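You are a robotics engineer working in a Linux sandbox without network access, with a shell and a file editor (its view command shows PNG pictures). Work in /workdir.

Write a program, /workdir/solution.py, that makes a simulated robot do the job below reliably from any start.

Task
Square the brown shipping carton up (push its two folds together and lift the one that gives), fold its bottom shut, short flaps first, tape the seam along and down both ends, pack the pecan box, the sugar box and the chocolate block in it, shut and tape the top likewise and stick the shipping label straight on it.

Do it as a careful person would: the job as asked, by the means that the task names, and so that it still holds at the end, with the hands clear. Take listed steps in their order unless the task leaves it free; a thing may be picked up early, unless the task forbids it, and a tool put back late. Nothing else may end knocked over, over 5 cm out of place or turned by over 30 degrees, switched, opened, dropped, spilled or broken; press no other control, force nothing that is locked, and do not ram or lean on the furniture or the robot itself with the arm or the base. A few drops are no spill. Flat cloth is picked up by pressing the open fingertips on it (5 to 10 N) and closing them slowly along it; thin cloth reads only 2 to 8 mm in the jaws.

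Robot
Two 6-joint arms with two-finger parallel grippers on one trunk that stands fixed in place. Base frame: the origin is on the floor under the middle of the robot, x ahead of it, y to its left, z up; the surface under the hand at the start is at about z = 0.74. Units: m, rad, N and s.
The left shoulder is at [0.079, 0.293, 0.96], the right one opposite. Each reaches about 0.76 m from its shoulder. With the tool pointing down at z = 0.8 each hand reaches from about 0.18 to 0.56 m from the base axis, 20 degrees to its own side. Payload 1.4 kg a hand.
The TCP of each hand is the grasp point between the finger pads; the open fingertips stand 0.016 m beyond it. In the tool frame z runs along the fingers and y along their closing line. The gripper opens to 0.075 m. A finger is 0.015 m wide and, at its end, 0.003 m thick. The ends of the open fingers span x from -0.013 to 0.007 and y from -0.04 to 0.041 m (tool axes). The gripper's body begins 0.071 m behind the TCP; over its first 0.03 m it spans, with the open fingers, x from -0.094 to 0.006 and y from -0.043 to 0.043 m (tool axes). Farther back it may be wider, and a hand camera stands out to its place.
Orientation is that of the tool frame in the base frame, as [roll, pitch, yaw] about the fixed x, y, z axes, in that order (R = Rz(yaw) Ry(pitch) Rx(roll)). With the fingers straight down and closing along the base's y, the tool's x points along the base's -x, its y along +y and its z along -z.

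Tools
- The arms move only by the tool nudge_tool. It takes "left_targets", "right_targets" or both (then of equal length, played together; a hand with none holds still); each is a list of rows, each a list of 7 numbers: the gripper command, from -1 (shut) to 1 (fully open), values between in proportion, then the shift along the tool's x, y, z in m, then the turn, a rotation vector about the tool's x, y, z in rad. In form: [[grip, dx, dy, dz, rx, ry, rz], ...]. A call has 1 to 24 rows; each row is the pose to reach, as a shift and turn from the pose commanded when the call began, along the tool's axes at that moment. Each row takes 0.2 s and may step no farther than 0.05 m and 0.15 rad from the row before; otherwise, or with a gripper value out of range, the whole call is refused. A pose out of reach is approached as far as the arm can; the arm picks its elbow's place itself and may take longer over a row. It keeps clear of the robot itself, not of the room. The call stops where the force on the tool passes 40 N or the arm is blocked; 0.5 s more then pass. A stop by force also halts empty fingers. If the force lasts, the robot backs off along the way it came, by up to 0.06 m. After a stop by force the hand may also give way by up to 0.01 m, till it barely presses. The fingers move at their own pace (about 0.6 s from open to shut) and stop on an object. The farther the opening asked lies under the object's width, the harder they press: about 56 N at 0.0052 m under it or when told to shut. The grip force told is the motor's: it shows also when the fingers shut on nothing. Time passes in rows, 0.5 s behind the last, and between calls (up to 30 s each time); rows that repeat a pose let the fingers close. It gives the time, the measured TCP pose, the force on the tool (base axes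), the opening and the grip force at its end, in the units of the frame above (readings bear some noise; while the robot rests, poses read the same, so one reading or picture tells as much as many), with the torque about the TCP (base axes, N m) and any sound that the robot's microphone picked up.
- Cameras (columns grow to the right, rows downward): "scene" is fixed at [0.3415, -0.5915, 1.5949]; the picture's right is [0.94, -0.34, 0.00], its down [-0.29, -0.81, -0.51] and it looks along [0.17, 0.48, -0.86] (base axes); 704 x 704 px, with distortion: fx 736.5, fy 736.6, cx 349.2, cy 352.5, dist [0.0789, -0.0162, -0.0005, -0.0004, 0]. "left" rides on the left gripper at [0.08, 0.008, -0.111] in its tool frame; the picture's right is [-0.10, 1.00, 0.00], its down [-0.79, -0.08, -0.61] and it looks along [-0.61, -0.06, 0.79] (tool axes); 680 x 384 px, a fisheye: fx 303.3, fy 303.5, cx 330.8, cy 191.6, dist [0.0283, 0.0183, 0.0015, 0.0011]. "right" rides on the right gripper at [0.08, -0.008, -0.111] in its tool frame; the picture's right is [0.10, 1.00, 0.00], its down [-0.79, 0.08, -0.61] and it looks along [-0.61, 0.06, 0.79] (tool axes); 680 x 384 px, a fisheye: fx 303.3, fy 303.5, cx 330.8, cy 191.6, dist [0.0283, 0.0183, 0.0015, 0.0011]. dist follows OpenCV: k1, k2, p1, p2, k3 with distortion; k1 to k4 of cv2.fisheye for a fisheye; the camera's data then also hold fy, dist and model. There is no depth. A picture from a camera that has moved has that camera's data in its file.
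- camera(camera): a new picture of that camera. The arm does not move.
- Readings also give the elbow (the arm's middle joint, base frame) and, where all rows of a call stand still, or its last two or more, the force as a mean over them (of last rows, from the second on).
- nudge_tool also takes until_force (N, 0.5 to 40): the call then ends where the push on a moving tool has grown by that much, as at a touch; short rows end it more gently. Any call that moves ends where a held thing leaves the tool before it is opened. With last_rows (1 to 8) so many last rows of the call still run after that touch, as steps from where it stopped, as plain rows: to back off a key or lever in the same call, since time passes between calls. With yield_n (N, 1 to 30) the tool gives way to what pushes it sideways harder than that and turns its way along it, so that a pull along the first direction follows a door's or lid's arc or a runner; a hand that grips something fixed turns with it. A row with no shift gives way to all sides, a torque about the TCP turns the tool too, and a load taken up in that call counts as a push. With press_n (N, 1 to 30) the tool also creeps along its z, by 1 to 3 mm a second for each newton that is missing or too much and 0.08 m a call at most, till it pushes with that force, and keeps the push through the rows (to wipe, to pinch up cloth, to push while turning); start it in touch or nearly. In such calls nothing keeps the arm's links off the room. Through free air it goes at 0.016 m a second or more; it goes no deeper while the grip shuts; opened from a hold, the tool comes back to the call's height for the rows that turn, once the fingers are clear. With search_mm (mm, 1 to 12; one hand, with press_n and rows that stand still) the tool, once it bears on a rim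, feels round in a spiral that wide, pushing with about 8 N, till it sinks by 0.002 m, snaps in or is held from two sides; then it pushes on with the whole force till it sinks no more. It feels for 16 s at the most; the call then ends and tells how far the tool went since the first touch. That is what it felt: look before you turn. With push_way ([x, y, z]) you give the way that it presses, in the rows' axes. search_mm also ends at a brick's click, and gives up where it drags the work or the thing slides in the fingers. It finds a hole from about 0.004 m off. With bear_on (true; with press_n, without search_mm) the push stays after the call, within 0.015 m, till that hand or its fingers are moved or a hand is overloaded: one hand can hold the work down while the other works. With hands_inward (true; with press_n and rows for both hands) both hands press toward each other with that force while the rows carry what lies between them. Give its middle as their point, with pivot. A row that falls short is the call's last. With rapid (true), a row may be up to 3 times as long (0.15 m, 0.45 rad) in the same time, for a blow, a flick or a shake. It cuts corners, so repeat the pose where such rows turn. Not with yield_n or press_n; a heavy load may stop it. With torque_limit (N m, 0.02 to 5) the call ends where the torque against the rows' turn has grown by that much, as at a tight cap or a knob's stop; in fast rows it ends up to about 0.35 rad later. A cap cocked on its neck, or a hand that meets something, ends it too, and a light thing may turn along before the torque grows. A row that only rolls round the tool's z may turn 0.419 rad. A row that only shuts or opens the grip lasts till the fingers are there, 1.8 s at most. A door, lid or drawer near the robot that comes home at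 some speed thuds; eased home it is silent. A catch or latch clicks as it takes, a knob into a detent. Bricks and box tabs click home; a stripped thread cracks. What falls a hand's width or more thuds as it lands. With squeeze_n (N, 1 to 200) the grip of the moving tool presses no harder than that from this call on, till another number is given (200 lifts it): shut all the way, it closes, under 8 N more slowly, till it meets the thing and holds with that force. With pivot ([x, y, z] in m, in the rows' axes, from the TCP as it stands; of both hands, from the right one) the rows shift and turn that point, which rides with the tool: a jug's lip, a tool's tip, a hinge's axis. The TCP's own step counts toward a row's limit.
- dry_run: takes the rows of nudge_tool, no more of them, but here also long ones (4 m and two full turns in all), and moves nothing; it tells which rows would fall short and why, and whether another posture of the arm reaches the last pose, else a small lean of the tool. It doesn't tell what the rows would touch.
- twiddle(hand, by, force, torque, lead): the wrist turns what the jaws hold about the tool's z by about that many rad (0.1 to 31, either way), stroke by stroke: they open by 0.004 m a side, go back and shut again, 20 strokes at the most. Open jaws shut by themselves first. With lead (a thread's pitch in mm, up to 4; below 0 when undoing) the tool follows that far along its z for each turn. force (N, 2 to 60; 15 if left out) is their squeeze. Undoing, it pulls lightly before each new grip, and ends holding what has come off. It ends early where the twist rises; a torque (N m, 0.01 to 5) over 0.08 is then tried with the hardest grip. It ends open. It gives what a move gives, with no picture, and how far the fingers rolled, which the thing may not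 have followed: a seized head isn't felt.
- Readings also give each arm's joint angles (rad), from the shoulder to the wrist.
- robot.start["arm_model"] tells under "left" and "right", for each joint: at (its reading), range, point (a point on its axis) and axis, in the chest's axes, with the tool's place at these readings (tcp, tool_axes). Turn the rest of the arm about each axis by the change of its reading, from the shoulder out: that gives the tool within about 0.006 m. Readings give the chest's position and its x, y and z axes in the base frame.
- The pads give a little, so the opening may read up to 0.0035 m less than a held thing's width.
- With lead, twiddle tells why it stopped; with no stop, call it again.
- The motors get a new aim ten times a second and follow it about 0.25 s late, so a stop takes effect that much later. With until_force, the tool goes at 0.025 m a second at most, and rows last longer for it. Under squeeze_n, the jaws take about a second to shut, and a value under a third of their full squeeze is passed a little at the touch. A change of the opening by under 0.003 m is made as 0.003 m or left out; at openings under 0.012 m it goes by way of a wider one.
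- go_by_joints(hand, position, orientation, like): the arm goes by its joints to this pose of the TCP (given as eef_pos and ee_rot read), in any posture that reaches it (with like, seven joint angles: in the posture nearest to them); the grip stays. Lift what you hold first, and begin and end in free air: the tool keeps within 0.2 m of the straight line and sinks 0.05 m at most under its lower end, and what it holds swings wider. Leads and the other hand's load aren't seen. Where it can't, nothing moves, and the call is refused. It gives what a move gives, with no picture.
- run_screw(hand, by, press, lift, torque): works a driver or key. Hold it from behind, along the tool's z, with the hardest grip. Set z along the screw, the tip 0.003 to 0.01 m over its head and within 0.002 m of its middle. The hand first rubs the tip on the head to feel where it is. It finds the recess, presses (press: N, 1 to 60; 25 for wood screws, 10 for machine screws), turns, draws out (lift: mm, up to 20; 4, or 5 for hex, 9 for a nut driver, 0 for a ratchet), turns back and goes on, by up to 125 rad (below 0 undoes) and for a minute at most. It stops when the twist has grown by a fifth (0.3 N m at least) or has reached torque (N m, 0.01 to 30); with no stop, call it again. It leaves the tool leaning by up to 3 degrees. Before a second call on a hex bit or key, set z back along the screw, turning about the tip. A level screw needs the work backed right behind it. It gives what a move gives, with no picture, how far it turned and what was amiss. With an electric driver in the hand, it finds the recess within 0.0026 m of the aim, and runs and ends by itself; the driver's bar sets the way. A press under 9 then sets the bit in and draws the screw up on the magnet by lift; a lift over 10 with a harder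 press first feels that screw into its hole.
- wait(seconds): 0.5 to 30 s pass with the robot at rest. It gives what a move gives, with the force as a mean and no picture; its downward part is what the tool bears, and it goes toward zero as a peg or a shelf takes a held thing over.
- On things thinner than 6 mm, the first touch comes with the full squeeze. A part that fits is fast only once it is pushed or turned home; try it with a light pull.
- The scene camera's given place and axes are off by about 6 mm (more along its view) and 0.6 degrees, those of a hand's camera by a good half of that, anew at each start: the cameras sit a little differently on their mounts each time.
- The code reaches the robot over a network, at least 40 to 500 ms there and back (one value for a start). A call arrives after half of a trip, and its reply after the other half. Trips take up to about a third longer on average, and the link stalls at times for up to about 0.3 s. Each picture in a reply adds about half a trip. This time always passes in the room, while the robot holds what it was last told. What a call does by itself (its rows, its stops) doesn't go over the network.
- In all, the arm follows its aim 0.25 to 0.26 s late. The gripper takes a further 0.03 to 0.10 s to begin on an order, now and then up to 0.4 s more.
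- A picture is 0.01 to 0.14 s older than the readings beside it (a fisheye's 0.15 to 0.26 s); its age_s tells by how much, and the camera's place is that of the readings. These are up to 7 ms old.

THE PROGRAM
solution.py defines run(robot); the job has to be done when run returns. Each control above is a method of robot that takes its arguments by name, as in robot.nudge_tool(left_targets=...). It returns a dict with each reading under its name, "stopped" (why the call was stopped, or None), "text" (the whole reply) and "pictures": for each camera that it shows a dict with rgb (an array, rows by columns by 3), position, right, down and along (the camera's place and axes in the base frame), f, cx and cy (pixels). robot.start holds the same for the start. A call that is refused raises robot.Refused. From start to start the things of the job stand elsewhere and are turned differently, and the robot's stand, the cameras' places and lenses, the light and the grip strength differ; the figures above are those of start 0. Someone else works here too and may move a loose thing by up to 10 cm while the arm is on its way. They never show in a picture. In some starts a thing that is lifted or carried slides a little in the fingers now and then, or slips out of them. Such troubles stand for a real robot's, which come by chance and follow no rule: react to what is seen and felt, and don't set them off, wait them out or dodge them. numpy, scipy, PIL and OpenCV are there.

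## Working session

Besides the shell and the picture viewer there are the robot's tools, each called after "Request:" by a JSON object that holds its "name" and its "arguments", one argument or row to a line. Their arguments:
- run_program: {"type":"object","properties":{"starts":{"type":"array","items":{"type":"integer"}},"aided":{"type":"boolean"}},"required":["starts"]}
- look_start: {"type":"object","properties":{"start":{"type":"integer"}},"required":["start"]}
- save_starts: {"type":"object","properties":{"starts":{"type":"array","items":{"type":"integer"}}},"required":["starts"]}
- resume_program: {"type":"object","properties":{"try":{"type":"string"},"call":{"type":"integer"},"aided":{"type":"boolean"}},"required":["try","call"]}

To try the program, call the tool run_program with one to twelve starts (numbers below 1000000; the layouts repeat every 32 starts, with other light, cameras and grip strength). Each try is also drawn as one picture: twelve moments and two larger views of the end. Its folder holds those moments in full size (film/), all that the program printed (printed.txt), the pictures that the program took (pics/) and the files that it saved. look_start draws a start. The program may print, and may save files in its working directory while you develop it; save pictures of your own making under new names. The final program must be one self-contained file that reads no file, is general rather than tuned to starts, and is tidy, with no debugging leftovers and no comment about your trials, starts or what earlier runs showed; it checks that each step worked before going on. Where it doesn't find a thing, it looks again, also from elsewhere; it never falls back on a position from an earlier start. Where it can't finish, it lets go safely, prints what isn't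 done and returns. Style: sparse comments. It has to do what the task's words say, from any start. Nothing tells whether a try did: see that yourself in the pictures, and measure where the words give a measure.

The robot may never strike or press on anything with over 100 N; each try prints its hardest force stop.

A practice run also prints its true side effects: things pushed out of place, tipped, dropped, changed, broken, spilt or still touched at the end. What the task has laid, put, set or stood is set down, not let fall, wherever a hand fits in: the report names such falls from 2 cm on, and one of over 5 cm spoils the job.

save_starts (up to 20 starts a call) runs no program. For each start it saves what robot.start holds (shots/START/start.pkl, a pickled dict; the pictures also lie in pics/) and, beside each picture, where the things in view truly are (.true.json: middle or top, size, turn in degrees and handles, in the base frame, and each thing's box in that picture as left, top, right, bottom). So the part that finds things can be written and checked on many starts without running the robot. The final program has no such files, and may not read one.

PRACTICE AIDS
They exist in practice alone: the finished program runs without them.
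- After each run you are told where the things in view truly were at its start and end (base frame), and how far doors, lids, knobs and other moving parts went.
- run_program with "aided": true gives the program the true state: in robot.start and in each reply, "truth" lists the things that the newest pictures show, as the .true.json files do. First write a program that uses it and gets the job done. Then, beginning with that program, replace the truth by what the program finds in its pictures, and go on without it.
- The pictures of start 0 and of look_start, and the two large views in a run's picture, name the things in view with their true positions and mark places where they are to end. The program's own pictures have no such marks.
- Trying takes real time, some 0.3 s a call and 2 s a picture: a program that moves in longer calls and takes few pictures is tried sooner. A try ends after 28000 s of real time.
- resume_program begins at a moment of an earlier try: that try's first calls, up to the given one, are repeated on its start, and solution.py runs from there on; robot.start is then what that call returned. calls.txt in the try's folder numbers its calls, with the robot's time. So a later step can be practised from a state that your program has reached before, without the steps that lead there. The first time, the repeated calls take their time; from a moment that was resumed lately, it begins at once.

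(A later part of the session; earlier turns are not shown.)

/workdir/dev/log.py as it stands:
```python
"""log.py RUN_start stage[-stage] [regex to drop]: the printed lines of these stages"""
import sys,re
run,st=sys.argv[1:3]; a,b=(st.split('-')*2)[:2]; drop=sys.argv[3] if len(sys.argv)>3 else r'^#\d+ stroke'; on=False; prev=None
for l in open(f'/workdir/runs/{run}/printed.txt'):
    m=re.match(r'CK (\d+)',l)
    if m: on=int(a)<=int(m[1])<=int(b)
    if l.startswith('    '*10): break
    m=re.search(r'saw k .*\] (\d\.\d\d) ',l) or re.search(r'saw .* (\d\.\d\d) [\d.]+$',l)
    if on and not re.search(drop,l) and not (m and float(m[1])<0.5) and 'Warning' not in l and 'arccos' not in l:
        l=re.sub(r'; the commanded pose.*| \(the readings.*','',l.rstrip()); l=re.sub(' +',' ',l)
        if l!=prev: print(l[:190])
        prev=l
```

Request:
{"name": "run_program", "arguments": {
  "starts": [127,97,99],
  "aided": true
}}

```text
start 127: the program ran to its end; ended at 410 s after 310 calls; force stops 0; side effects: none; picture: runs/105_start127/film.png
truly, at the start (base frame, m): brown shipping carton middle [0.457, 0.024, 0.742], turned -95.0 degrees; pecan box middle [0.424, 0.278, 0.762], turned -86.0 degrees; brown shipping carton inside top [0.408, 0.028, 0.823], turned -95.0 degrees; sugar box middle [0.324, -0.312, 0.762], turned -98.0 degrees; chocolate block middle [0.318, 0.23, 0.753], turned 58.0 degrees; shipping label middle [0.562, 0.289, 0.815], turned -88.0 degrees; brown shipping carton back bottom flap middle [0.348, -0.127, 0.751], turned to 0.0 degrees (shut 90.0, open 0.0); brown shipping carton right bottom flap middle [0.349, -0.158, 0.745], turned to -0.0 degrees (shut 90.0, open 0.0); brown shipping carton left bottom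 flap middle [0.367, 0.062, 0.748], turned to 0.0 degrees (shut 90.0, open 0.0); brown shipping carton front bottom flap middle [0.361, 0.032, 0.742], turned to 0.0 degrees (shut 90.0, open 0.0); brown shipping carton back wall middle [0.444, -0.135, 0.751], turned to 178.0 degrees (shut 90.0, open 0.0); brown shipping carton left wall middle [0.459, 0.054, 0.748], turned to 2.0 degrees (shut 90.0, open 0.0); brown shipping carton right wall middle [0.441, -0.165, 0.745], turned to 2.0 degrees (shut 90.0, open 0.0); label feeder middle [0.588, 0.29, 0.777], turned -88.0 degrees; brown shipping carton left top flap middle [0.552, 0.047, 0.748], turned to 0.0 degrees (shut 90.0, open 0.0); brown shipping carton back top flap middle [0.54, -0.143, 0.751], turned to 0.0 degrees (shut 90.0, open 0.0)
truly, at the end (base frame, m): brown shipping carton middle [0.451, -0.098, 0.742], turned -119.0 degrees; pecan box middle [0.424, 0.278, 0.762], turned -86.0 degrees; sugar box middle [0.319, -0.309, 0.762], turned -95.0 degrees; chocolate block middle [0.318, 0.23, 0.753], turned 58.0 degrees; shipping label middle [0.562, 0.289, 0.815], turned -88.0 degrees; brown shipping carton back bottom flap middle [0.355, -0.071, 0.904], turned to 0.1 degrees (shut 90.0, open 0.0); brown shipping carton right wall middle [0.391, -0.206, 0.823], turned to 81.9 degrees (shut 90.0, open 0.0); brown shipping carton right bottom flap middle [0.31, -0.161, 0.822], turned to 0.0 degrees (shut 90.0, open 0.0); brown shipping carton back wall middle [0.44, -0.117, 0.904], turned to 98.1 degrees (shut 90.0, open 0.0); brown shipping carton right top flap middle [0.472, -0.25, 0.822], turned to 0.1 degrees (shut 90.0, open 0.0); brown shipping carton left bottom flap middle [0.419, 0.035, 0.823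], turned to 0.0 degrees (shut 90.0, open 0.0); brown shipping carton back top flap middle [0.524, -0.164, 0.904], turned to 0.2 degrees (shut 90.0, open 0.0); brown shipping carton left wall middle [0.499, -0.01, 0.823], turned to 81.9 degrees (shut 90.0, open 0.0); brown shipping carton front bottom flap middle [0.366, -0.051, 0.742], turned to 0.5 degrees (shut 90.0, open 0.0); red tape gun middle [0.567, -0.392, 0.769], turned 20.0 degrees; brown shipping carton left top flap middle [0.58, -0.055, 0.823], turned to 0.0 degrees (shut 90.0, open 0.0)
truly, parts that move: brown shipping carton back bottom flap turns from 90 (shut) to 0 (open) degrees: 0 at the start, 0 to 0.1 on the way, 0.1 at the end; brown shipping carton right bottom flap turns from 90 (shut) to 0 (open) degrees: -0 at the start, -0 to -0 on the way, 0 at the end; brown shipping carton left bottom flap turns from 90 (shut) to 0 (open) degrees: 0 at the start, 0 to 0 on the way, 0 at the end; brown shipping carton front bottom flap turns from 90 (shut) to 0 (open) degrees: 0 at the start, 0 to 0.5 on the way, 0.5 at the end; brown shipping carton back wall turns from 90 (shut) to 0 (open) degrees: 178 at the start, 52 to 178 on the way, 98.1 at the end; brown shipping carton left wall turns from 90 (shut) to 0 (open) degrees: 2 at the start, 2 to 128 on the way, 81.9 at the end; brown shipping carton right wall turns from 90 (shut) to 0 (open) degrees: 2 at the start, 2 to 128 on the way, 81.9 at the end; brown shipping carton left top flap turns from 90 (shut) to 0 (open) degrees: 0 at the start, 0 to 0 on the way, 0 at the end
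 carton up; stand it bottom up; fold the bottom's short flaps; shut and tape the bottom; turn the carton over; pack the pecan box; pack the sugar box; pack the chocolate block; fold the top's short flaps; shut and tape the top; stick the label on; put the tape gun back
                                                                                                                                                                                                                                                                                                                                                                                                                                                                                                                                                                                                                                                                                                                            
.7 | c(445 -108 823) y-28 th81 
saw k (393 -170 -29) sk-73 [-1  1 -2 -1] 0.29 3.6 | c(445 -108 823) y-28 th81 
saw k (472 -33 -29) sk-92 [-1  2 -1  0] 0.51 4.5 | c(445 -108 823) y-28 th81 
FAIL square the carton up: the carton is not square
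at folds [  0.425  -0.177 -29.221] -0.056
FAIL handling: the left hand has no free way to [0.51 0.   0.82]
saw k (425 -115 -29) sk-8 [-1  1 -1 -1] 0.92 3.2 | c(445 -108 823) y-28 th81 
saw k (425 -116 -29) sk-8 [-1  1 -1 -1] 0.91 3.2 | c(445 -108 823) y-28 th81 
saw k (402 -158 -29) sk-49 [-2  1 -1  0] 0.37 2.8 | c(445 -108 823) y-28 th81 
saw k (416 -132 -27) sk-42 [-1 -1  0 -1] 0.28 2.8 | c(445 -108 823) y-28 th81 
saw k (394 -170 -29) sk-72 [-1  1  0 -1] 0.31 3.6 | c(445 -108 823) y-28 th81 
saw k (471 -34 -29) sk-92 [-1  1  0  2] 0.47 4.1 | c(445 -108 823) y-28 th81 
FAIL square the carton up: the carton is not square
at folds [  0.425  -0.177 -29.302] -0.056
FAIL handling: the left hand has no free way to [0.51 0.   0.82]
saw k (425 -115 -29) sk-8 [-1  1  0 -1] 0.91 3.3 | c(445 -108 823) y-28 th81 
saw k (425 -115 -29) sk-8 [-1  1  0 -1] 0.90 3.3 | c(445 -108 823) y-28 th81 
saw k (400 -159 -29) sk-51 [-2  1  0 -1] 0.37 2.8 | c(445 -108 823) y-28 th81 
saw k (417 -130 -27) sk-44 [-1 -1 -2  0] 0.29 2.7 | c(445 -108 823) y-28 th81 
saw k (393 -170 -29) sk-73 [-1  1 -1 -1] 0.29 3.6 | c(445 -108 823) y-28 th81 
saw k (471 -33 -29) sk-91 [-1 -1 -1  1] 0.50 4.3 | c(445 -108 823) y-28 th81 
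FAIL square the carton up: the carton is not square
calls 310 time 410 real 882

start 97: the program ran to its end; ended at 220 s after 122 calls; force stops 0; side effects: none; picture: runs/105_start97/film.png
truly, at the start (base frame, m): brown shipping carton middle [0.475, 0.0, 0.742], turned -90.0 degrees; pecan box middle [0.453, 0.21, 0.762], turned -87.0 degrees; brown shipping carton inside top [0.425, 0.0, 0.823], turned -90.0 degrees; sugar box middle [0.365, -0.35, 0.762], turned -92.0 degrees; chocolate block middle [0.348, 0.23, 0.753], turned 180.0 degrees; shipping label middle [0.568, 0.21, 0.815], turned -90.0 degrees; brown shipping carton back bottom flap middle [0.379, -0.16, 0.751], turned to 0.0 degrees (shut 90.0, open 0.0); brown shipping carton right bottom flap middle [0.383, -0.19, 0.745], turned to -0.0 degrees (shut 90.0, open 0.0); brown shipping carton front bottom flap middle [0.379, 0.0, 0.742], turned to 0.0 degrees (shut 90.0, open 0.0); brown shipping carton back wall middle [0.475, -0.16, 0.751], turned to 178.0 degrees (shut 90.0, open 0.0); brown shipping carton left bottom flap middle [0.383, 0.03, 0.748], turned to 0.0 degrees (shut 90.0, open 0.0); brown shipping carton right wall middle [0.475, -0.19, 0.745], turned to 2.0 degrees (shut 90.0, open 0.0); brown shipping carton left wall middle [0.475, 0.03, 0.748], turned to 2.0 degrees (shut 90.0, open 0.0); label feeder middle [0.594, 0.21, 0.777], turned -90.0 degrees; brown shipping carton back top flap middle [0.571, -0.16, 0.751], turned to 0.0 degrees (shut 90.0, open 0.0); brown shipping carton right top flap middle [0.567, -0.19, 0.745], turned to -0.0 degrees (shut 90.0, open 0.0)
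truly, at the end (base frame, m): brown shipping carton middle [0.453, -0.097, 0.742], turned -94.0 degrees; pecan box middle [0.453, 0.21, 0.762], turned -87.0 degrees; sugar box middle [0.365, -0.35, 0.762], turned -92.0 degrees; chocolate block middle [0.348, 0.23, 0.753], turned 180.0 degrees; shipping label middle [0.568, 0.21, 0.815], turned -90.0 degrees; brown shipping carton left bottom flap middle [0.368, 0.024, 0.824], turned to 1.1 degrees (shut 90.0, open 0.0); brown shipping carton right bottom flap middle [0.353, -0.197, 0.823], turned to 1.2 degrees (shut 90.0, open 0.0); brown shipping carton back bottom flap middle [0.357, -0.082, 0.905], turned to 0.0 degrees (shut 90.0, open 0.0); brown shipping carton right wall middle [0.445, -0.204, 0.824], turned to 92.7 degrees (shut 90.0, open 0.0); brown shipping carton left wall middle [0.461, 0.019, 0.824], turned to 92.7 degrees (shut 90.0, open 0.0); brown shipping carton back wall middle [0.453, -0.089, 0.905], turned to 87.3 degrees (shut 90.0, open 0.0); brown shipping carton right top flap middle [0.538, -0.211, 0.823], turned to 0.0 degrees (shut 90.0, open 0.0); brown shipping carton left top flap middle [0.553, 0.013, 0.824], turned to -0.0 degrees (shut 90.0, open 0.0); brown shipping carton back top flap middle [0.549, -0.095, 0.905], turned to 0.0 degrees (shut 90.0, open 0.0); brown shipping carton front bottom flap middle [0.357, -0.09, 0.742], turned to 0.1 degrees (shut 90.0, open 0.0); red tape gun middle [0.539, -0.416, 0.769], turned 10.0 degrees
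truly, parts that move: brown shipping carton back bottom flap turns from 90 (shut) to 0 (open) degrees: 0 at the start, 0 to 0 on the way, 0 at the end; brown shipping carton right bottom flap turns from 90 (shut) to 0 (open) degrees: -0 at the start, -0 to 1.3 on the way, 1.2 at the end; brown shipping carton front bottom flap turns from 90 (shut) to 0 (open) degrees: 0 at the start, 0 to 0.1 on the way, 0.1 at the end; brown shipping carton back wall turns from 90 (shut) to 0 (open) degrees: 178 at the start, 45 to 178 on the way, 87.3 at the end; brown shipping carton left bottom flap turns from 90 (shut) to 0 (open) degrees: 0 at the start, 0 to 2.8 on the way, 1.1 at the end; brown shipping carton right wall turns from 90 (shut) to 0 (open) degrees: 2 at the start, 2 to 135 on the way, 92.7 at the end; brown shipping carton left wall turns from 90 (shut) to 0 (open) degrees: 2 at the start, 2 to 135 on the way, 92.7 at the end; brown shipping carton back top flap turns from 90 (shut) to 0 (open) degrees: 0 at the start, 0 to 0 on the way, 0 at the end
11 -166 878) F[0 2 0] f[ 0 -1  0]
#116 over 114 c(454 -45 800) y-4 th135  
#116     l(392 133 827) F[0 0 1] f[ 0  0 -1] r(403 -117 835) F[ 1  1 -7] f[ 1 -2  6]
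#122 saw k (442 -95 -4) sk2 [ 3  3  0 -1] 0.94 3.5 | c(453 -93 824) y-4 th92 
CK 2 call 122 time 219 real 528
                                                                                                                                                                                                                                                                                                                                                                                                                                                                                                                                                                                                                                                                                                                                                                                                                                                                                                                                                                                                                            
[0]
[1]
saw flat ca (463 -83 0) e(-12 -3 0) 0.91 2.8
flat [ 0.463 -0.083 -0.493] -> [ 0.4  -0.08 10.  ] 0.006
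saw flat ca (461 -81 0) e(-14 -1 0) 0.85 2.1
saw flat ca (405 -80 10) e(-10 -2 -1) 0.94 2.8
flat [ 0.405 -0.08   9.548] -> [ 0.4  -0.08 10.  ] 0.006
at folds [ 0.373 -0.071  9.548] 0.01
saw k (406 -78 10) sk-87 [ 0  0 -1  0] 0.88 2.0 | c(415 -77 747) y10 th2 
push (7, 17) spare -16 lag [44, 48] c(427 -55 752) y6 th4  
push (33, 18) spare -11 lag [46, 47] c(425 -47 783) y5 th29  
seated c(429 -55 755) y6 th7  
push (45, 14) spare -3 lag [25, 54] c(432 -33 798) y8 th42  
push (75, 10) spare -88 lag [19, 9] c(462 -98 848) y2 th111 tilt13 lb3 
push (95, 8.5) spare -72 lag [19, 8] c(464 -131 842) y0 th122 tilt9  
over 114 c(451 -63 807) y3 th127  
saw k (445 -119 3) sk-9 [2 1 0 0] 0.93 2.9 | c(456 -116 822) y2 th80 
FAIL square the carton up: the carton is not square
at folds [ 0.417 -0.174  2.6  ] -0.007
saw k (444 -118 2) sk-10 [ 3  2  0 -1] 0.94 1.9 | c(456 -116 822) y2 th80 
seated c(456 -104 824) y2 th89  
push (95, 8.5) spare -67 lag [9, 12] c(454 -92 817) y-1 th121 tilt2  
over 114 c(454 -45 800) y-4 th135  
saw k (442 -95 -4) sk2 [ 3  3  0 -1] 0.94 3.5 | c(453 -93 824) y-4 th92 
[2]
calls 122 time 219 real 528

start 99: the program ran to its end; ended at 215 s after 122 calls; force stops 0; side effects: none; picture: runs/105_start99/film.png
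truly, at the start (base frame, m): brown shipping carton middle [0.493, 0.048, 0.742], turned -87.0 degrees; pecan box middle [0.471, 0.261, 0.762], turned -88.0 degrees; brown shipping carton inside top [0.443, 0.045, 0.823], turned -87.0 degrees; sugar box middle [0.371, -0.305, 0.762], turned 99.0 degrees; chocolate block middle [0.356, 0.277, 0.753], turned 84.0 degrees; shipping label middle [0.606, 0.274, 0.815], turned -68.0 degrees; brown shipping carton back bottom flap middle [0.406, -0.117, 0.751], turned to 0.0 degrees (shut 90.0, open 0.0); brown shipping carton front bottom flap middle [0.396, 0.043, 0.742], turned to 0.0 degrees (shut 90.0, open 0.0); brown shipping carton left bottom flap middle [0.399, 0.073, 0.748], turned to 0.0 degrees (shut 90.0, open 0.0); brown shipping carton right bottom flap middle [0.411, -0.147, 0.745], turned to -0.0 degrees (shut 90.0, open 0.0); brown shipping carton back wall middle [0.502, -0.111, 0.751], turned to 178.0 degrees (shut 90.0, open 0.0); brown shipping carton left wall middle [0.491, 0.078, 0.748], turned to 2.0 degrees (shut 90.0, open 0.0); brown shipping carton right wall middle [0.504, -0.142, 0.745], turned to 2.0 degrees (shut 90.0, open 0.0); brown shipping carton back top flap middle [0.598, -0.106, 0.751], turned to 0.0 degrees (shut 90.0, open 0.0); brown shipping carton front top flap middle [0.589, 0.054, 0.742], turned to 0.0 degrees (shut 90.0, open 0.0); brown shipping carton left top flap middle [0.583, 0.084, 0.748], turned to 0.0 degrees (shut 90.0, open 0.0)
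truly, at the end (base frame, m): brown shipping carton middle [0.459, -0.067, 0.742], turned -96.0 degrees; pecan box middle [0.471, 0.261, 0.762], turned -88.0 degrees; brown shipping carton inside top [0.41, -0.062, 0.823], turned -96.0 degrees; sugar box middle [0.371, -0.305, 0.762], turned 99.0 degrees; chocolate block middle [0.356, 0.277, 0.753], turned 84.0 degrees; shipping label middle [0.606, 0.274, 0.815], turned -68.0 degrees; brown shipping carton left bottom flap middle [0.379, 0.056, 0.824], turned to 1.1 degrees (shut 90.0, open 0.0); brown shipping carton back bottom flap middle [0.364, -0.05, 0.905], turned to -0.0 degrees (shut 90.0, open 0.0); brown shipping carton right bottom flap middle [0.357, -0.166, 0.823], turned to -0.0 degrees (shut 90.0, open 0.0); brown shipping carton right wall middle [0.449, -0.174, 0.824], turned to 92.7 degrees (shut 90.0, open 0.0); brown shipping carton left wall middle [0.471, 0.048, 0.824], turned to 92.7 degrees (shut 90.0, open 0.0); brown shipping carton back wall middle [0.46, -0.059, 0.905], turned to 87.3 degrees (shut 90.0, open 0.0); brown shipping carton right top flap middle [0.541, -0.183, 0.823], turned to -0.0 degrees (shut 90.0, open 0.0); brown shipping carton left top flap middle [0.563, 0.039, 0.824], turned to -0.0 degrees (shut 90.0, open 0.0); brown shipping carton back top flap middle [0.556, -0.069, 0.905], turned to 0.0 degrees (shut 90.0, open 0.0); brown shipping carton front bottom flap middle [0.364, -0.058, 0.742], turned to 0.1 degrees (shut 90.0, open 0.0)
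truly, parts that move: brown shipping carton back bottom flap turns from 90 (shut) to 0 (open) degrees: 0 at the start, 0 to 0 on the way, -0 at the end; brown shipping carton front bottom flap turns from 90 (shut) to 0 (open) degrees: 0 at the start, 0 to 0.1 on the way, 0.1 at the end; brown shipping carton left bottom flap turns from 90 (shut) to 0 (open) degrees: 0 at the start, 0 to 2.7 on the way, 1.1 at the end; brown shipping carton right bottom flap turns from 90 (shut) to 0 (open) degrees: -0 at the start, -0 to -0 on the way, -0 at the end; brown shipping carton back wall turns from 90 (shut) to 0 (open) degrees: 178 at the start, 45 to 178 on the way, 87.3 at the end; brown shipping carton left wall turns from 90 (shut) to 0 (open) degrees: 2 at the start, 2 to 135 on the way, 92.7 at the end; brown shipping carton right wall turns from 90 (shut) to 0 (open) degrees: 2 at the start, 2 to 135 on the way, 92.7 at the end; brown shipping carton back top flap turns from 90 (shut) to 0 (open) degrees: 0 at the start, 0 to 0 on the way, 0 at the end
] r(458 -146 877) F[0 2 0] f[-1 -2  0]
#116 over 114 c(464 -13 800) y-5 th135  
#116     l(459 151 822) F[0 1 1] f[ 1 -1  0] r(454 -98 828) F[ 0  1 -5] f[ 0 -3  4]
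#122 saw k (462 -68 -6) sk1 [2 2 0 1] 0.94 3.9 | c(460 -63 824) y-5 th92 
CK 2 call 122 time 214 real 522
                                                                                                                                                                                                                                                                                                                                                                                                                                                                                                                                                                                                                                                                                                                                                                                                                                                                                                                                                                                                                                                         
[0]
[1]
saw flat ca (498 -34 3) e(1 -3 0) 0.92 3.0
flat [ 0.498 -0.034  3.153] -> [ 0.44 -0.04 10.  ] 0.006
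saw flat ca (497 -35 3) e(0 -4 0) 0.83 2.0
saw flat ca (445 -41 9) e(2 -4 0) 0.93 2.7
flat [ 0.445 -0.041  9.467] -> [ 0.44 -0.04 10.  ] 0.006
at folds [ 0.413 -0.032  9.467] 0.009
saw k (448 -41 10) sk-87 [0 1 0 1] 0.96 2.8 | c(443 -37 747) y9 th2 
push (7, 17) spare 2 lag [43, 65] c(443 -14 756) y7 th8  
push (33, 18) spare -2 lag [45, 53] c(441 3 795) y8 th39  
seated c(444 -13 761) y8 th11  
push (45, 14) spare -2 lag [28, 57] c(441 10 802) y8 th46  
push (75, 10) spare -91 lag [17, 6] c(462 -58 843) y0 th114 tilt10  
push (95, 8.5) spare -71 lag [16, 9] c(469 -92 838) y-3 th124 tilt9  
over 115 c(464 -34 803) y-2 th132  
saw k (464 -93 -3) sk-2 [2 1 0 0] 0.97 3.6 | c(463 -88 824) y-2 th87 
FAIL square the carton up: the carton is not square
at folds [ 0.462 -0.154 -2.676] -0.011
saw k (463 -91 -2) sk-3 [ 2  2  1 -1] 0.98 1.5 | c(463 -88 824) y-2 th87 
seated c(464 -75 823) y-2 th97  
push (95, 8.5) spare -67 lag [10, 15] c(462 -71 815) y-4 th122  
over 114 c(464 -13 800) y-5 th135  
saw k (462 -68 -6) sk1 [2 2 0 1] 0.94 3.9 | c(460 -63 824) y-5 th92 
[2]
calls 122 time 214 real 522
```

```bash
cd /workdir; cp solution.py /tmp/solution_dev105.py; cp /tmp/solution_104.py solution.py; python3 dev/log.py 105_start127 1 '^#' | cut -c1-150 | head -70
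```

```text
CK 1 call 39 time 58 real 159
square the carton up: the carton is not square
the left hand has no free way to [0.51 0. 0.82]
square the carton up: the carton is not square
the left hand has no free way to [0.51 0.01 0.82]
square the carton up: the carton is not square
the left hand has no free way to [0.51 0. 0.82]
square the carton up: the carton is not square
the left hand has no free way to [0.51 0.01 0.82]
square the carton up: the carton is not square
the left hand has no free way to [0.51 0. 0.82]
square the carton up: the carton is not square
the left hand has no free way to [0.51 0. 0.82]
square the carton up: the carton is not square
the left hand has no free way to [0.51 0. 0.82]
square the carton up: the carton is not square
the left hand has no free way to [0.51 0. 0.82]
square the carton up: the carton is not square
the left hand has no free way to [0.51 0. 0.82]
square the carton up: the carton is not square
the left hand has no free way to [0.51 0. 0.82]
square the carton up: the carton is not square
the left hand has no free way to [0.51 0. 0.82]
square the carton up: the carton is not square
Not done: square the carton up; stand it bottom up; fold the bottom's short flaps; shut and tape the bottom; turn the carton over; pack the pecan box;
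```

```bash
cd /workdir; cat src/e_look.py; cat dev/hooks.py | head -120
```

```text
# ---------------------------------------------------------------- looking

EYE = vec(0.08, 0, -0.111)
WHERE = {'flat carton': ((0.45, 0, 0), (0.2, 0.22, 60)), 'leaflet': ((0.72, 0, 0), (0.2, 0.3, 35)),
         'label': ((0.57, 0.3, 0), (0.22, 0.25, 60)), 'sugar box': ((0.43, -0.2, 0), (0.27, 0.38, 100)),
         'pecan box': ((0.43, 0.2, 0), (0.27, 0.38, 100)), 'chocolate block': ((0.43, 0.2, 0), (0.27, 0.38, 100))}
GUN_HAUNTS = (0.58, -0.25), (0.45, -0.5), (0.68, -0.35)
SIDES = (65, 35), (25, 45), (95, 30), (0, 60)
ROUND_TRIP = (70, 35, 0.5, 0), (70, 35, 0.42, -50), (20, 50, 0.34, -50), (20, 50, 0.34, 0), (45, 35, 0.42, 50), (70, 50, 0.34, 50)


def around(h, target, bearing, rise, far, spin=0):
    """The pose in which the hand's camera has the target in the free half of its picture."""
    d = Rz(-SIDE[h] * bearing) @ Ry(rise) @ X
    R = frame(d, -Z) @ Rz(SIDE[h] * spin) @ Ry(25.6)
    return target - far * d - R @ EYE, R


class Looker(Body):
    """Finds the things with the cameras."""

    def __init__(self, robot):
        super().__init__(robot)
        self.kinds, self.places, self.carton, self.gun_lie = dict(KINDS), {}, None, None
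        self.views, self.look_again, self.attempt = [], None, 0

    def shoot(self, name):
        picture = self.robot.camera(camera=name)['pictures'][name]
        return View(name, picture, {h: self.read(h) for h in SIDE}, {h: hand_balls(self.width(h)) for h in SIDE}, self.rig)

    def vantage(self, h, target, far, side):
        """A pose within reach that shows the target, as nearly as may be from this (bearing, rise)."""
        want = vec(*side, far * 300)
        options = itertools.product(range(-45, 121, 15), (20, 35, 45, 60, 75), far * vec(0.7, 0.85, 1, 1.2) * 300)
        room = self.room(h)
        for bearing, rise, reach in sorted(options, key=lambda option: norm((option - want) * (0.6, 1, 1))):
            pose = around(h, target, bearing, rise, reach / 300)
            q, spare = ik(h, *pose)
            if spare > 0.15 and room(q) > 0.04:
                return pose
        raise Trouble(f'the {h} hand has no place to look from')

    def watch(self, target, hands=SIDE, far=0.45, attempt=0):
        for h in sorted(hands, key=lambda h: -SIDE[h] * self.pose(h)[0][1], reverse=True):
            self.travel(h, self.vantage(h, target, far, SIDES[attempt % 4]))
        self.views = [self.shoot(name) for name in ('scene', *hands)]
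        return self.views

    def note(self, name, place):
        self.places[name], self.world[name] = place, stood(self.kinds[name].solid, place)

    def match(self, name, views, guess, least_share=0.0):
        """The thing's place if the views show it near the guess."""
        fits = []
        for x, y in ((0, 0), (0, 0.012), (0, -0.012), (0.012, 0), (-0.012, 0)):
            fits.append(fit(views, on_table(self.kinds[name].edges), guess + Rz(guess[2]) @ vec(x, y, 0), vec(0.02, 0.02, 12),
                            self.boxes(name, 'table', 'unknown'), (16, 10, 6, 4, 3), 0.008))
            if fits[-1][1] > 0.75 or fits[0][1] < 0.25:
                break
        place, share, length = max(fits, key=lambda found: found[1])
        self.log_match(name, guess, place, share, length)  # DEV
        if share > max(least_share, self.kinds[name].least_share) and share * length > 0.1:
            self.note(name, place)
            return place
        return None

    def seek(self, name, views):
        if name in self.places and (place := self.match(name, views, self.places[name])) is not None:
            return place
        guess = search(views, KINDS[name].patches, *WHERE[name])
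        return next((p for turn in (0, 30, -30) if (p := self.match(name, views, guess + turn * Z)) is not None), None)

    def still_there(self, name, *cameras):
        place = self.places[name]
        seen = self.match(name, [self.shoot(camera) for camera in cameras], place) if self.kinds[name].edges else place
        return seen is not None and norm((seen - place) * (1, 1, 0.001)) < 0.02

    def find(self, name, hands, views=()):
        """Looks for a thing, from ever other places, and gives (x, y, yaw)."""
        for attempt in range(-bool(views), 4):
            if attempt >= 0:
                about = self.places[name] if name in self.places and attempt < 2 else WHERE[name][0]
                views = self.watch(vec(*about[:2], TABLE + 0.03), hands, 0.45 if len(hands) > 1 else 0.36, attempt)
            place = self.seek(name, views)
            if place is not None:
                return place
        raise Trouble(f'the {name} is not to be seen')

    def spot_gun(self, views=()):
        """Gives the gun's place. One that may have tumbled is looked at from several sides, and its lie is noted."""
        name, seen, lie = 'tape gun', list(views), self.places.get('tape gun')
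        for attempt in range(7):
            if attempt or not views:
                with suppress(Trouble):
                    self.travel('right', self.vantage('right', vec(*lie[:2], TABLE + 0.03), 0.36, SIDES[attempt % 4]))
                seen = seen[-6:] + [self.shoot('scene'), self.shoot('right')]
            lie, score = search_gun(seen, [*TRUNK, *self.world.get('carton', ())])
            self.say('lie', lie, score)  # DEV
            sure, tilt = attempt > 1 and score > 30, np.abs(lie[3:]).max()
            if score < 12:
                lie = GUN_HAUNTS[attempt % 3]
            elif sure and tilt > 10:
                self.gun_lie, self.kinds[name] = lie, gun(lie)
                self.note(name, lie[:3])
                return lie[:3]
            elif tilt < 16:
                self.gun_lie, self.kinds[name] = None, gun()
                place = self.match(name, seen, vec(*gun_at(lie)[0][:2], lie[2]), 0 if sure else 0.65)
                if place is not None:
                    return place
        raise Trouble('the tape gun is not to be seen')

    def calibrate(self):
        """Looks at the flat carton from many postures, and learns from that what the readings are off by."""
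        self.world['unknown'] = [box([0.5, 0, TABLE], [0.5, 1.1, 0.16]), box([0.75, 0, 0.87], [0.2, 0.7, 0.27])]
        middle, kind = vec(0.44, 0, TABLE + 0.02), KINDS['flat carton']
        for h in SIDE:
            self.travel(h, around(h, middle, *ROUND_TRIP[0]), 0.075)
        for _ in range(3):
            views = [self.shoot(name) for name in ('scene', *SIDE)]
            for h, s in SIDE.items():
                low = [(vec(x, s * y, z), Rz(-s * yaw) @ Ry(-pitch) @ DOWN)
                       for x, y, z, yaw, pitch in ((0.42, 0.15, 0.88, 0, 20), (0.45, 0.05, 0.89, 75, 15), (0.38, 0.1, 0.9, 30, 45))]
                for pose in [around(h, middle, *view) for view in ROUND_TRIP[1:]] + low:
                    self.travel(h, pose)
                    views.append(self.shoot(h))
                self.travel(h, around(h, middle, *ROUND_TRIP[0]))
            guess = search(views[:3], kind.patches, *WHERE['flat carton'])
            place, share, _ = fit(views, on_table(kind.edges), guess, vec(0.05, 0.05, 10), reach=(40, 30, 20, 12, 6, 4, 3), rig=self.rig)
            self.log_match('flat carton', guess, place, share, 0)  # DEV
            if share > 0.75:
                self.note('flat carton', place)
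                for name in list(WHERE)[1:]:
                    self.find(name, ['left' if WHERE[name][0][1] > 0 else 'right'], views)
                self.spot_gun(views[::2])
                del self.world['unknown']
                return
            self.rig.error[:] = 0
        raise Trouble('the flat carton is not to be seen')

    def expect(self, k):
        self.carton, self.world['carton'] = k, k.plates()

    def match_carton(self, views, k, skew=3.0, flaps=4.0):
        """The carton that the views show at or near k, and the share of its outline that they bear out."""
        def shaped(v):
            return k._replace(skew=v[3], upper=tuple(v[4:8])).put(v[:3])

        def shape(v):
            return {'warm': shaped(v)._replace(lower=tuple(v[8:])).plates()}

        def fitted(guess):
            doubt = np.r_[0.02, 0.02, 10, skew, np.broadcast_to(flaps, 4), [0.1 if angle else 4 for angle in k.lower]]
            values, share, length = fit(views, shape, np.r_[guess, k.skew, k.upper, k.lower], doubt, self.boxes('carton', 'table'), (20, 12, 8, 5, 3))
            self.log_carton(guess, shaped(values), share, length)  # DEV
            return shaped(values), share * min(1, length / 0.3)

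        fits = [fitted(k.place)]
        if fits[0][1] < 0.78:
            fits.append(fitted(search(views, {'card': k.put(vec(0, 0, 0)).plates()}, k.place, (0.13, 0.13, 35), 500)))
        return max(fits, key=lambda found: found[1])

    def see_carton(self, *expected, enough=0.78, **doubts):
        """Looks at the carton, which is in one of these states."""
        self.look_again = partial(self.see_carton, *expected, enough=1, **doubts)
        for attempt in range(3):
            views, fits = self.watch(self.carton.c, attempt=attempt), []
            for k in expected:
                fits.append(self.match_carton(views, k, **doubts))
                if fits[-1][1] > enough:
                    break
            k, share = max(fits, key=lambda found: found[1])
            if share > (0.55 if self.attempt < 2 else 0.45):
                self.look_again = None
                return self.expect(k)
        raise Trouble('the carton is not as expected')

    def approach(self, *stops):
        """Takes hands to the carton, each to (hand, pose, opening), and makes sure that it has not been moved meanwhile."""
        for stop in stops:
            self.travel(*stop)
        seen, share = self.match_carton([self.shoot(name) for name in ('scene', *SIDE)], self.carton)
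        if share < 0.4:
            raise Trouble('the carton is not where it was')
        if share > 0.6 and norm((seen.place - self.carton.place) * (1, 1, 0.002)) > 0.022:
            self.expect(seen)
            raise Trouble('the carton has been moved')

    @contextmanager
    def handling(self, *outcomes, **doubts):
        """Looks afterwards which of these states the carton is in, even if the handling failed."""
        try:
            yield
            self.expect(outcomes[0])
        except Trouble as trouble:
            print(trouble)
            self.failed('handling', trouble)  # DEV
            self.let_go()
            self.world['carton'] = self.world['carton'] + outcomes[0].plates()
            doubts['enough'] = 1
        self.see_carton(*outcomes, **doubts)



import base64, pickle, time, traceback
np.set_printoptions(precision=3, suppress=True, linewidth=200)
OUT = []


class Done(Exception): pass


class Spy:
    def __init__(s, robot): s.robot, s.start, s.n, s.truth, s.Refused = robot, robot.start, 0, {}, robot.Refused
    def __getattr__(s, name):
        def call(**kw):
            r = getattr(s.robot, name)(**kw); s.n += 1
            if name == 'camera': s.truth = {t['name'].replace('brown shipping carton', 'c'): t for t in r.get('truth') or []}
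            return r
        return call


def true_carton(T):
    walls = [n for n in T if n.endswith('wall')]
    if not walls: return None
    h = -unit(T[walls[0]]['axis']); a = None
    for n, t in T.items():
        if 'flap' not in n: continue
        s = n.split(); ax = np.array(t['axis']) * (1 if s[2] == 'top' else -1)
        if s[1] in ('front', 'back'): a = ax * (1 if s[1] == 'back' else -1); break
        a = np.cross(ax * (1 if s[1] == 'left' else -1), h) * -1
    if a is None: return None
    a = unit(a - h * (a @ h)); w = np.cross(h, a)
    th = T[walls[0]]['now'] if 'back' not in walls[0] else 180 - T[walls[0]]['now']
    off = {'left': 0.11175 * a, 'right': -0.11175 * a, 'back': 0.08175 * (-cos(th) * a + sin(th) * w)}
    c = np.mean([np.array(T[n]['centre']) - off[n.split()[1]] for n in walls], 0)
    return c, np.column_stack([a, w, h]), th, {''.join(x[0] for x in n.split()[1:3]): round(t['now']) for n, t in sorted(T.items()) if 'flap' in n}


def mm(v): return '(' + ' '.join('%d' % round(x * 1e3) for x in v) + ')'
def xyy(p): return '(%d %d %d)' % (round(p[0] * 1e3), round(p[1] * 1e3), round(p[2]))


class Dev(Job):
    pending = None
    def say(s, *a, quiet=False):
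        line = ' '.join(str(np.round(x, 3)) if isinstance(x, (np.ndarray, float)) else str(x) for x in a)
        print('#%d' % s.robot.n, line)
        if not quiet and LOUD(s.stage): OUT.append(line)
    def shoot(s, name):
        v = super().shoot(name); s.seen.update(s.robot.truth)
        s.shots.append(dict(n=s.robot.n, name=name, read=v.read, hands=v.hands, told=v.told, f=v.f, c=v.c, k=v.k, fisheye=v.fisheye, grey=v.grey, truth=s.robot.truth, stage=s.stage))
        return v
    def move(s, *a, **kw):
        s.seen = {}; t = s.reply['time']
        try: return super().move(*a, **kw)
        except Trouble as e:
            if not isinstance(e, Slipped):
                print('STOP', ' '.join('%s%s f%s' % (h[0], mm(s.tip(h)), np.round(s.reply[h + '_contact_force']).astype(int)) for h in SIDE), s.reply['text'].split('stops so far')[-1][:400].replace('\n', ' ')); raise
            OUT.append('SLIP #%d %.1fs %s' % (s.robot.n, s.reply['time'] - t, ' '.join(h[0] + mm(s.pose(h)[0]) for h in a[0]))); print(OUT[-1], s.reply['text'][:300]); raise
    def truth_line(s):
        k = true_carton(s.seen)
        if k is None: return 'unseen'
        c, K, th, fl = k
        tilt = deg(np.arccos(np.abs(K[2]).max()))
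        return 'c%s y%d th%d%s %s' % (mm(c), wrap(heading(K[:, 0]) - 90 if abs(K[2, 0]) < 0.7 else heading(K[:, 1]), 180), th, ' tilt%d' % tilt if tilt > 2 else '', ' '.join('%s%d' % x for x in fl.items() if abs(x[1]) > 2))
    def peek(s, tag, cam=None):
        hands = ' '.join('%s%s F%s f%s' % (h[0], mm(s.tip(h)), s.push(h, s.tip(h)).round().astype(int), np.round(s.reply[h + '_contact_force']).astype(int)) for h in SIDE)
        if not PEEK(s.stage): return s.say(tag, hands, quiet=True)
        for c in [cam] if cam else ('scene', 'left', 'right'):
            if cam or true_carton(s.seen) is None: s.shoot(c)
        things = ' '.join('%s%s y%d t%d' % (n[:3], mm(t['centre']), t['yaw'], t['tilt']) for n, t in s.seen.items() if n in GOODS and cam)
        s.say(tag, s.truth_line(), things); s.say('   ', hands, quiet=True)
    def peek_gun(s, k, cam=None):
        if not PEEK(s.stage): return
        if cam: s.shoot(cam)
        for c in ('scene', 'left', 'right'):
            s.shoot(c); t = s.seen.get('red tape gun'); K = true_carton(s.seen)
            if t and K: break
        else: return
        u = K[1][:, 0] * np.sign(K[1][:, 0] @ k.u); k = k._replace(c=K[0], R=frame(Z, cross(u, Z)))
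        g = vec(*t['centre']); d = vec(*t['handles'][0]) - g
        beta = deg(np.arctan2(d[2], d @ k.u) + np.arctan2(0.017, 0.0935)); side = deg(np.arcsin(d @ k.v / 0.095))
        r = g + gun_axes(k, beta) @ ROLLER - k.at(0, 0, 0) - k.v * sin(side) * 0.14
        s.say('roller true', mm(k.R.T @ r), 'b%d s%d' % (beta, side), 'est', mm(s.last_at), s.truth_line())
    def log_off(s, h, off, loud=False):
        print('#%d off %s %d%s' % (s.robot.n, h, off * 1e3, ' !' * loud))
        if loud: OUT.append('OFF %s %d' % (h[0], off * 1e3))
    def log_stroke(s, st, want, at, g, G):
        s.last_at = at
        s.say('stroke', np.array(want), 'e', mm(at - vec(0, *want[:2])), 'F', (st.k.R.T @ s.push('right', g + G @ ROLLER, (g + G @ GUN_MIDDLE, GUN_WEIGHT * Z))).round(1), s.reply.get('heard') or '', quiet=True)
    def log_match(s, name, guess, place, share, length):
        T, e = {**s.first, **s.seen}, ''
        t = T.get({'tape gun': 'red tape gun', 'label': 'shipping label', 'flat carton': 'c back wall'}.get(name, name))
        if t:
            p = vec(*t['centre'][:2], t.get('yaw', 0) + 90 * (name == 'label'))
            if name == 'flat carton': yaw = heading(-vec(*t['axis'])); p = vec(*(vec(*t['centre']) + Rz(yaw) @ Y * 0.08)[:2], yaw)
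            e = xyy(vec(*(place - p)[:2], wrap(place[2] - p[2], 180)))
        s.say('saw', name[:7], xyy(place), 'e' + e, '%.2f %.1f' % (share, length), quiet=share > 0.7 and name != 'flat carton')
    def log_carton(s, guess, k, share, length):
        s.say('saw k', xyy(k.place), 'sk%d' % k.skew, np.round(k.upper).astype(int), '%.2f %.1f' % (share, length), '|', s.truth_line())
    def log_label(s, off, share, length, values):
        t, K, k, T = s.seen.get('shipping label'), true_carton(s.seen), s.carton, ''
        if t and K:
            u = K[1][:, 0] * np.sign(K[1][:, 0] @ k.u); kt = k._replace(c=K[0], R=frame(Z, cross(u, Z)))
            T = 'true %s y%.1f t%d %s' % (mm(kt.R.T @ (vec(*t['centre']) - kt.at(LABEL_V, 0, 0))), wrap(t['yaw'] - heading(kt.v), 180), t['tilt'], t['foot_top_z'])
        s.say('label', mm(off[:2]), '%.1f %.2f %.1f' % (off[2], share, length), T)
    def checkpoint(s, tag):
        d = {k: v for k, v in s.__dict__.items() if k not in ('robot', 'reply', 'shots', 'seen', 'rig', 'carton', 'views', 'look_again', 'kinds')}
        d.update(error=s.rig.error, grey=s.rig.greys, k=s.carton and tuple(s.carton), calls=s.robot.n)
        pickle.dump(d, open('ck_%s%s.pkl' % (s.stage, tag), 'wb'))
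        print('CK %s%s call %d time %.0f real %.0f' % (s.stage, tag, s.robot.n, s.reply['time'], time.time() - s.t0))
    def skip(s, i):
        if i < s.stage: return True
        s.stage = i; s.checkpoint(''); OUT.append('[%d]' % i)
        if i > LAST: raise Done
    def failed(s, name, trouble):
        OUT.append('FAIL %s: %s' % (name, str(trouble)[:150])); print('#%d' % s.robot.n, ' '.join('%s:%d' % (f.name, f.lineno) for f in traceback.extract_tb(trouble.__traceback__)))
        if STRICT and s.stage > 1 and sum(l.startswith('FAIL') and 'carton up' not in l for l in OUT[OUT.index('[2]') if '[2]' in OUT else 0:]) >= STRICT: s.shoot('scene'); raise Done


def develop(robot):
```

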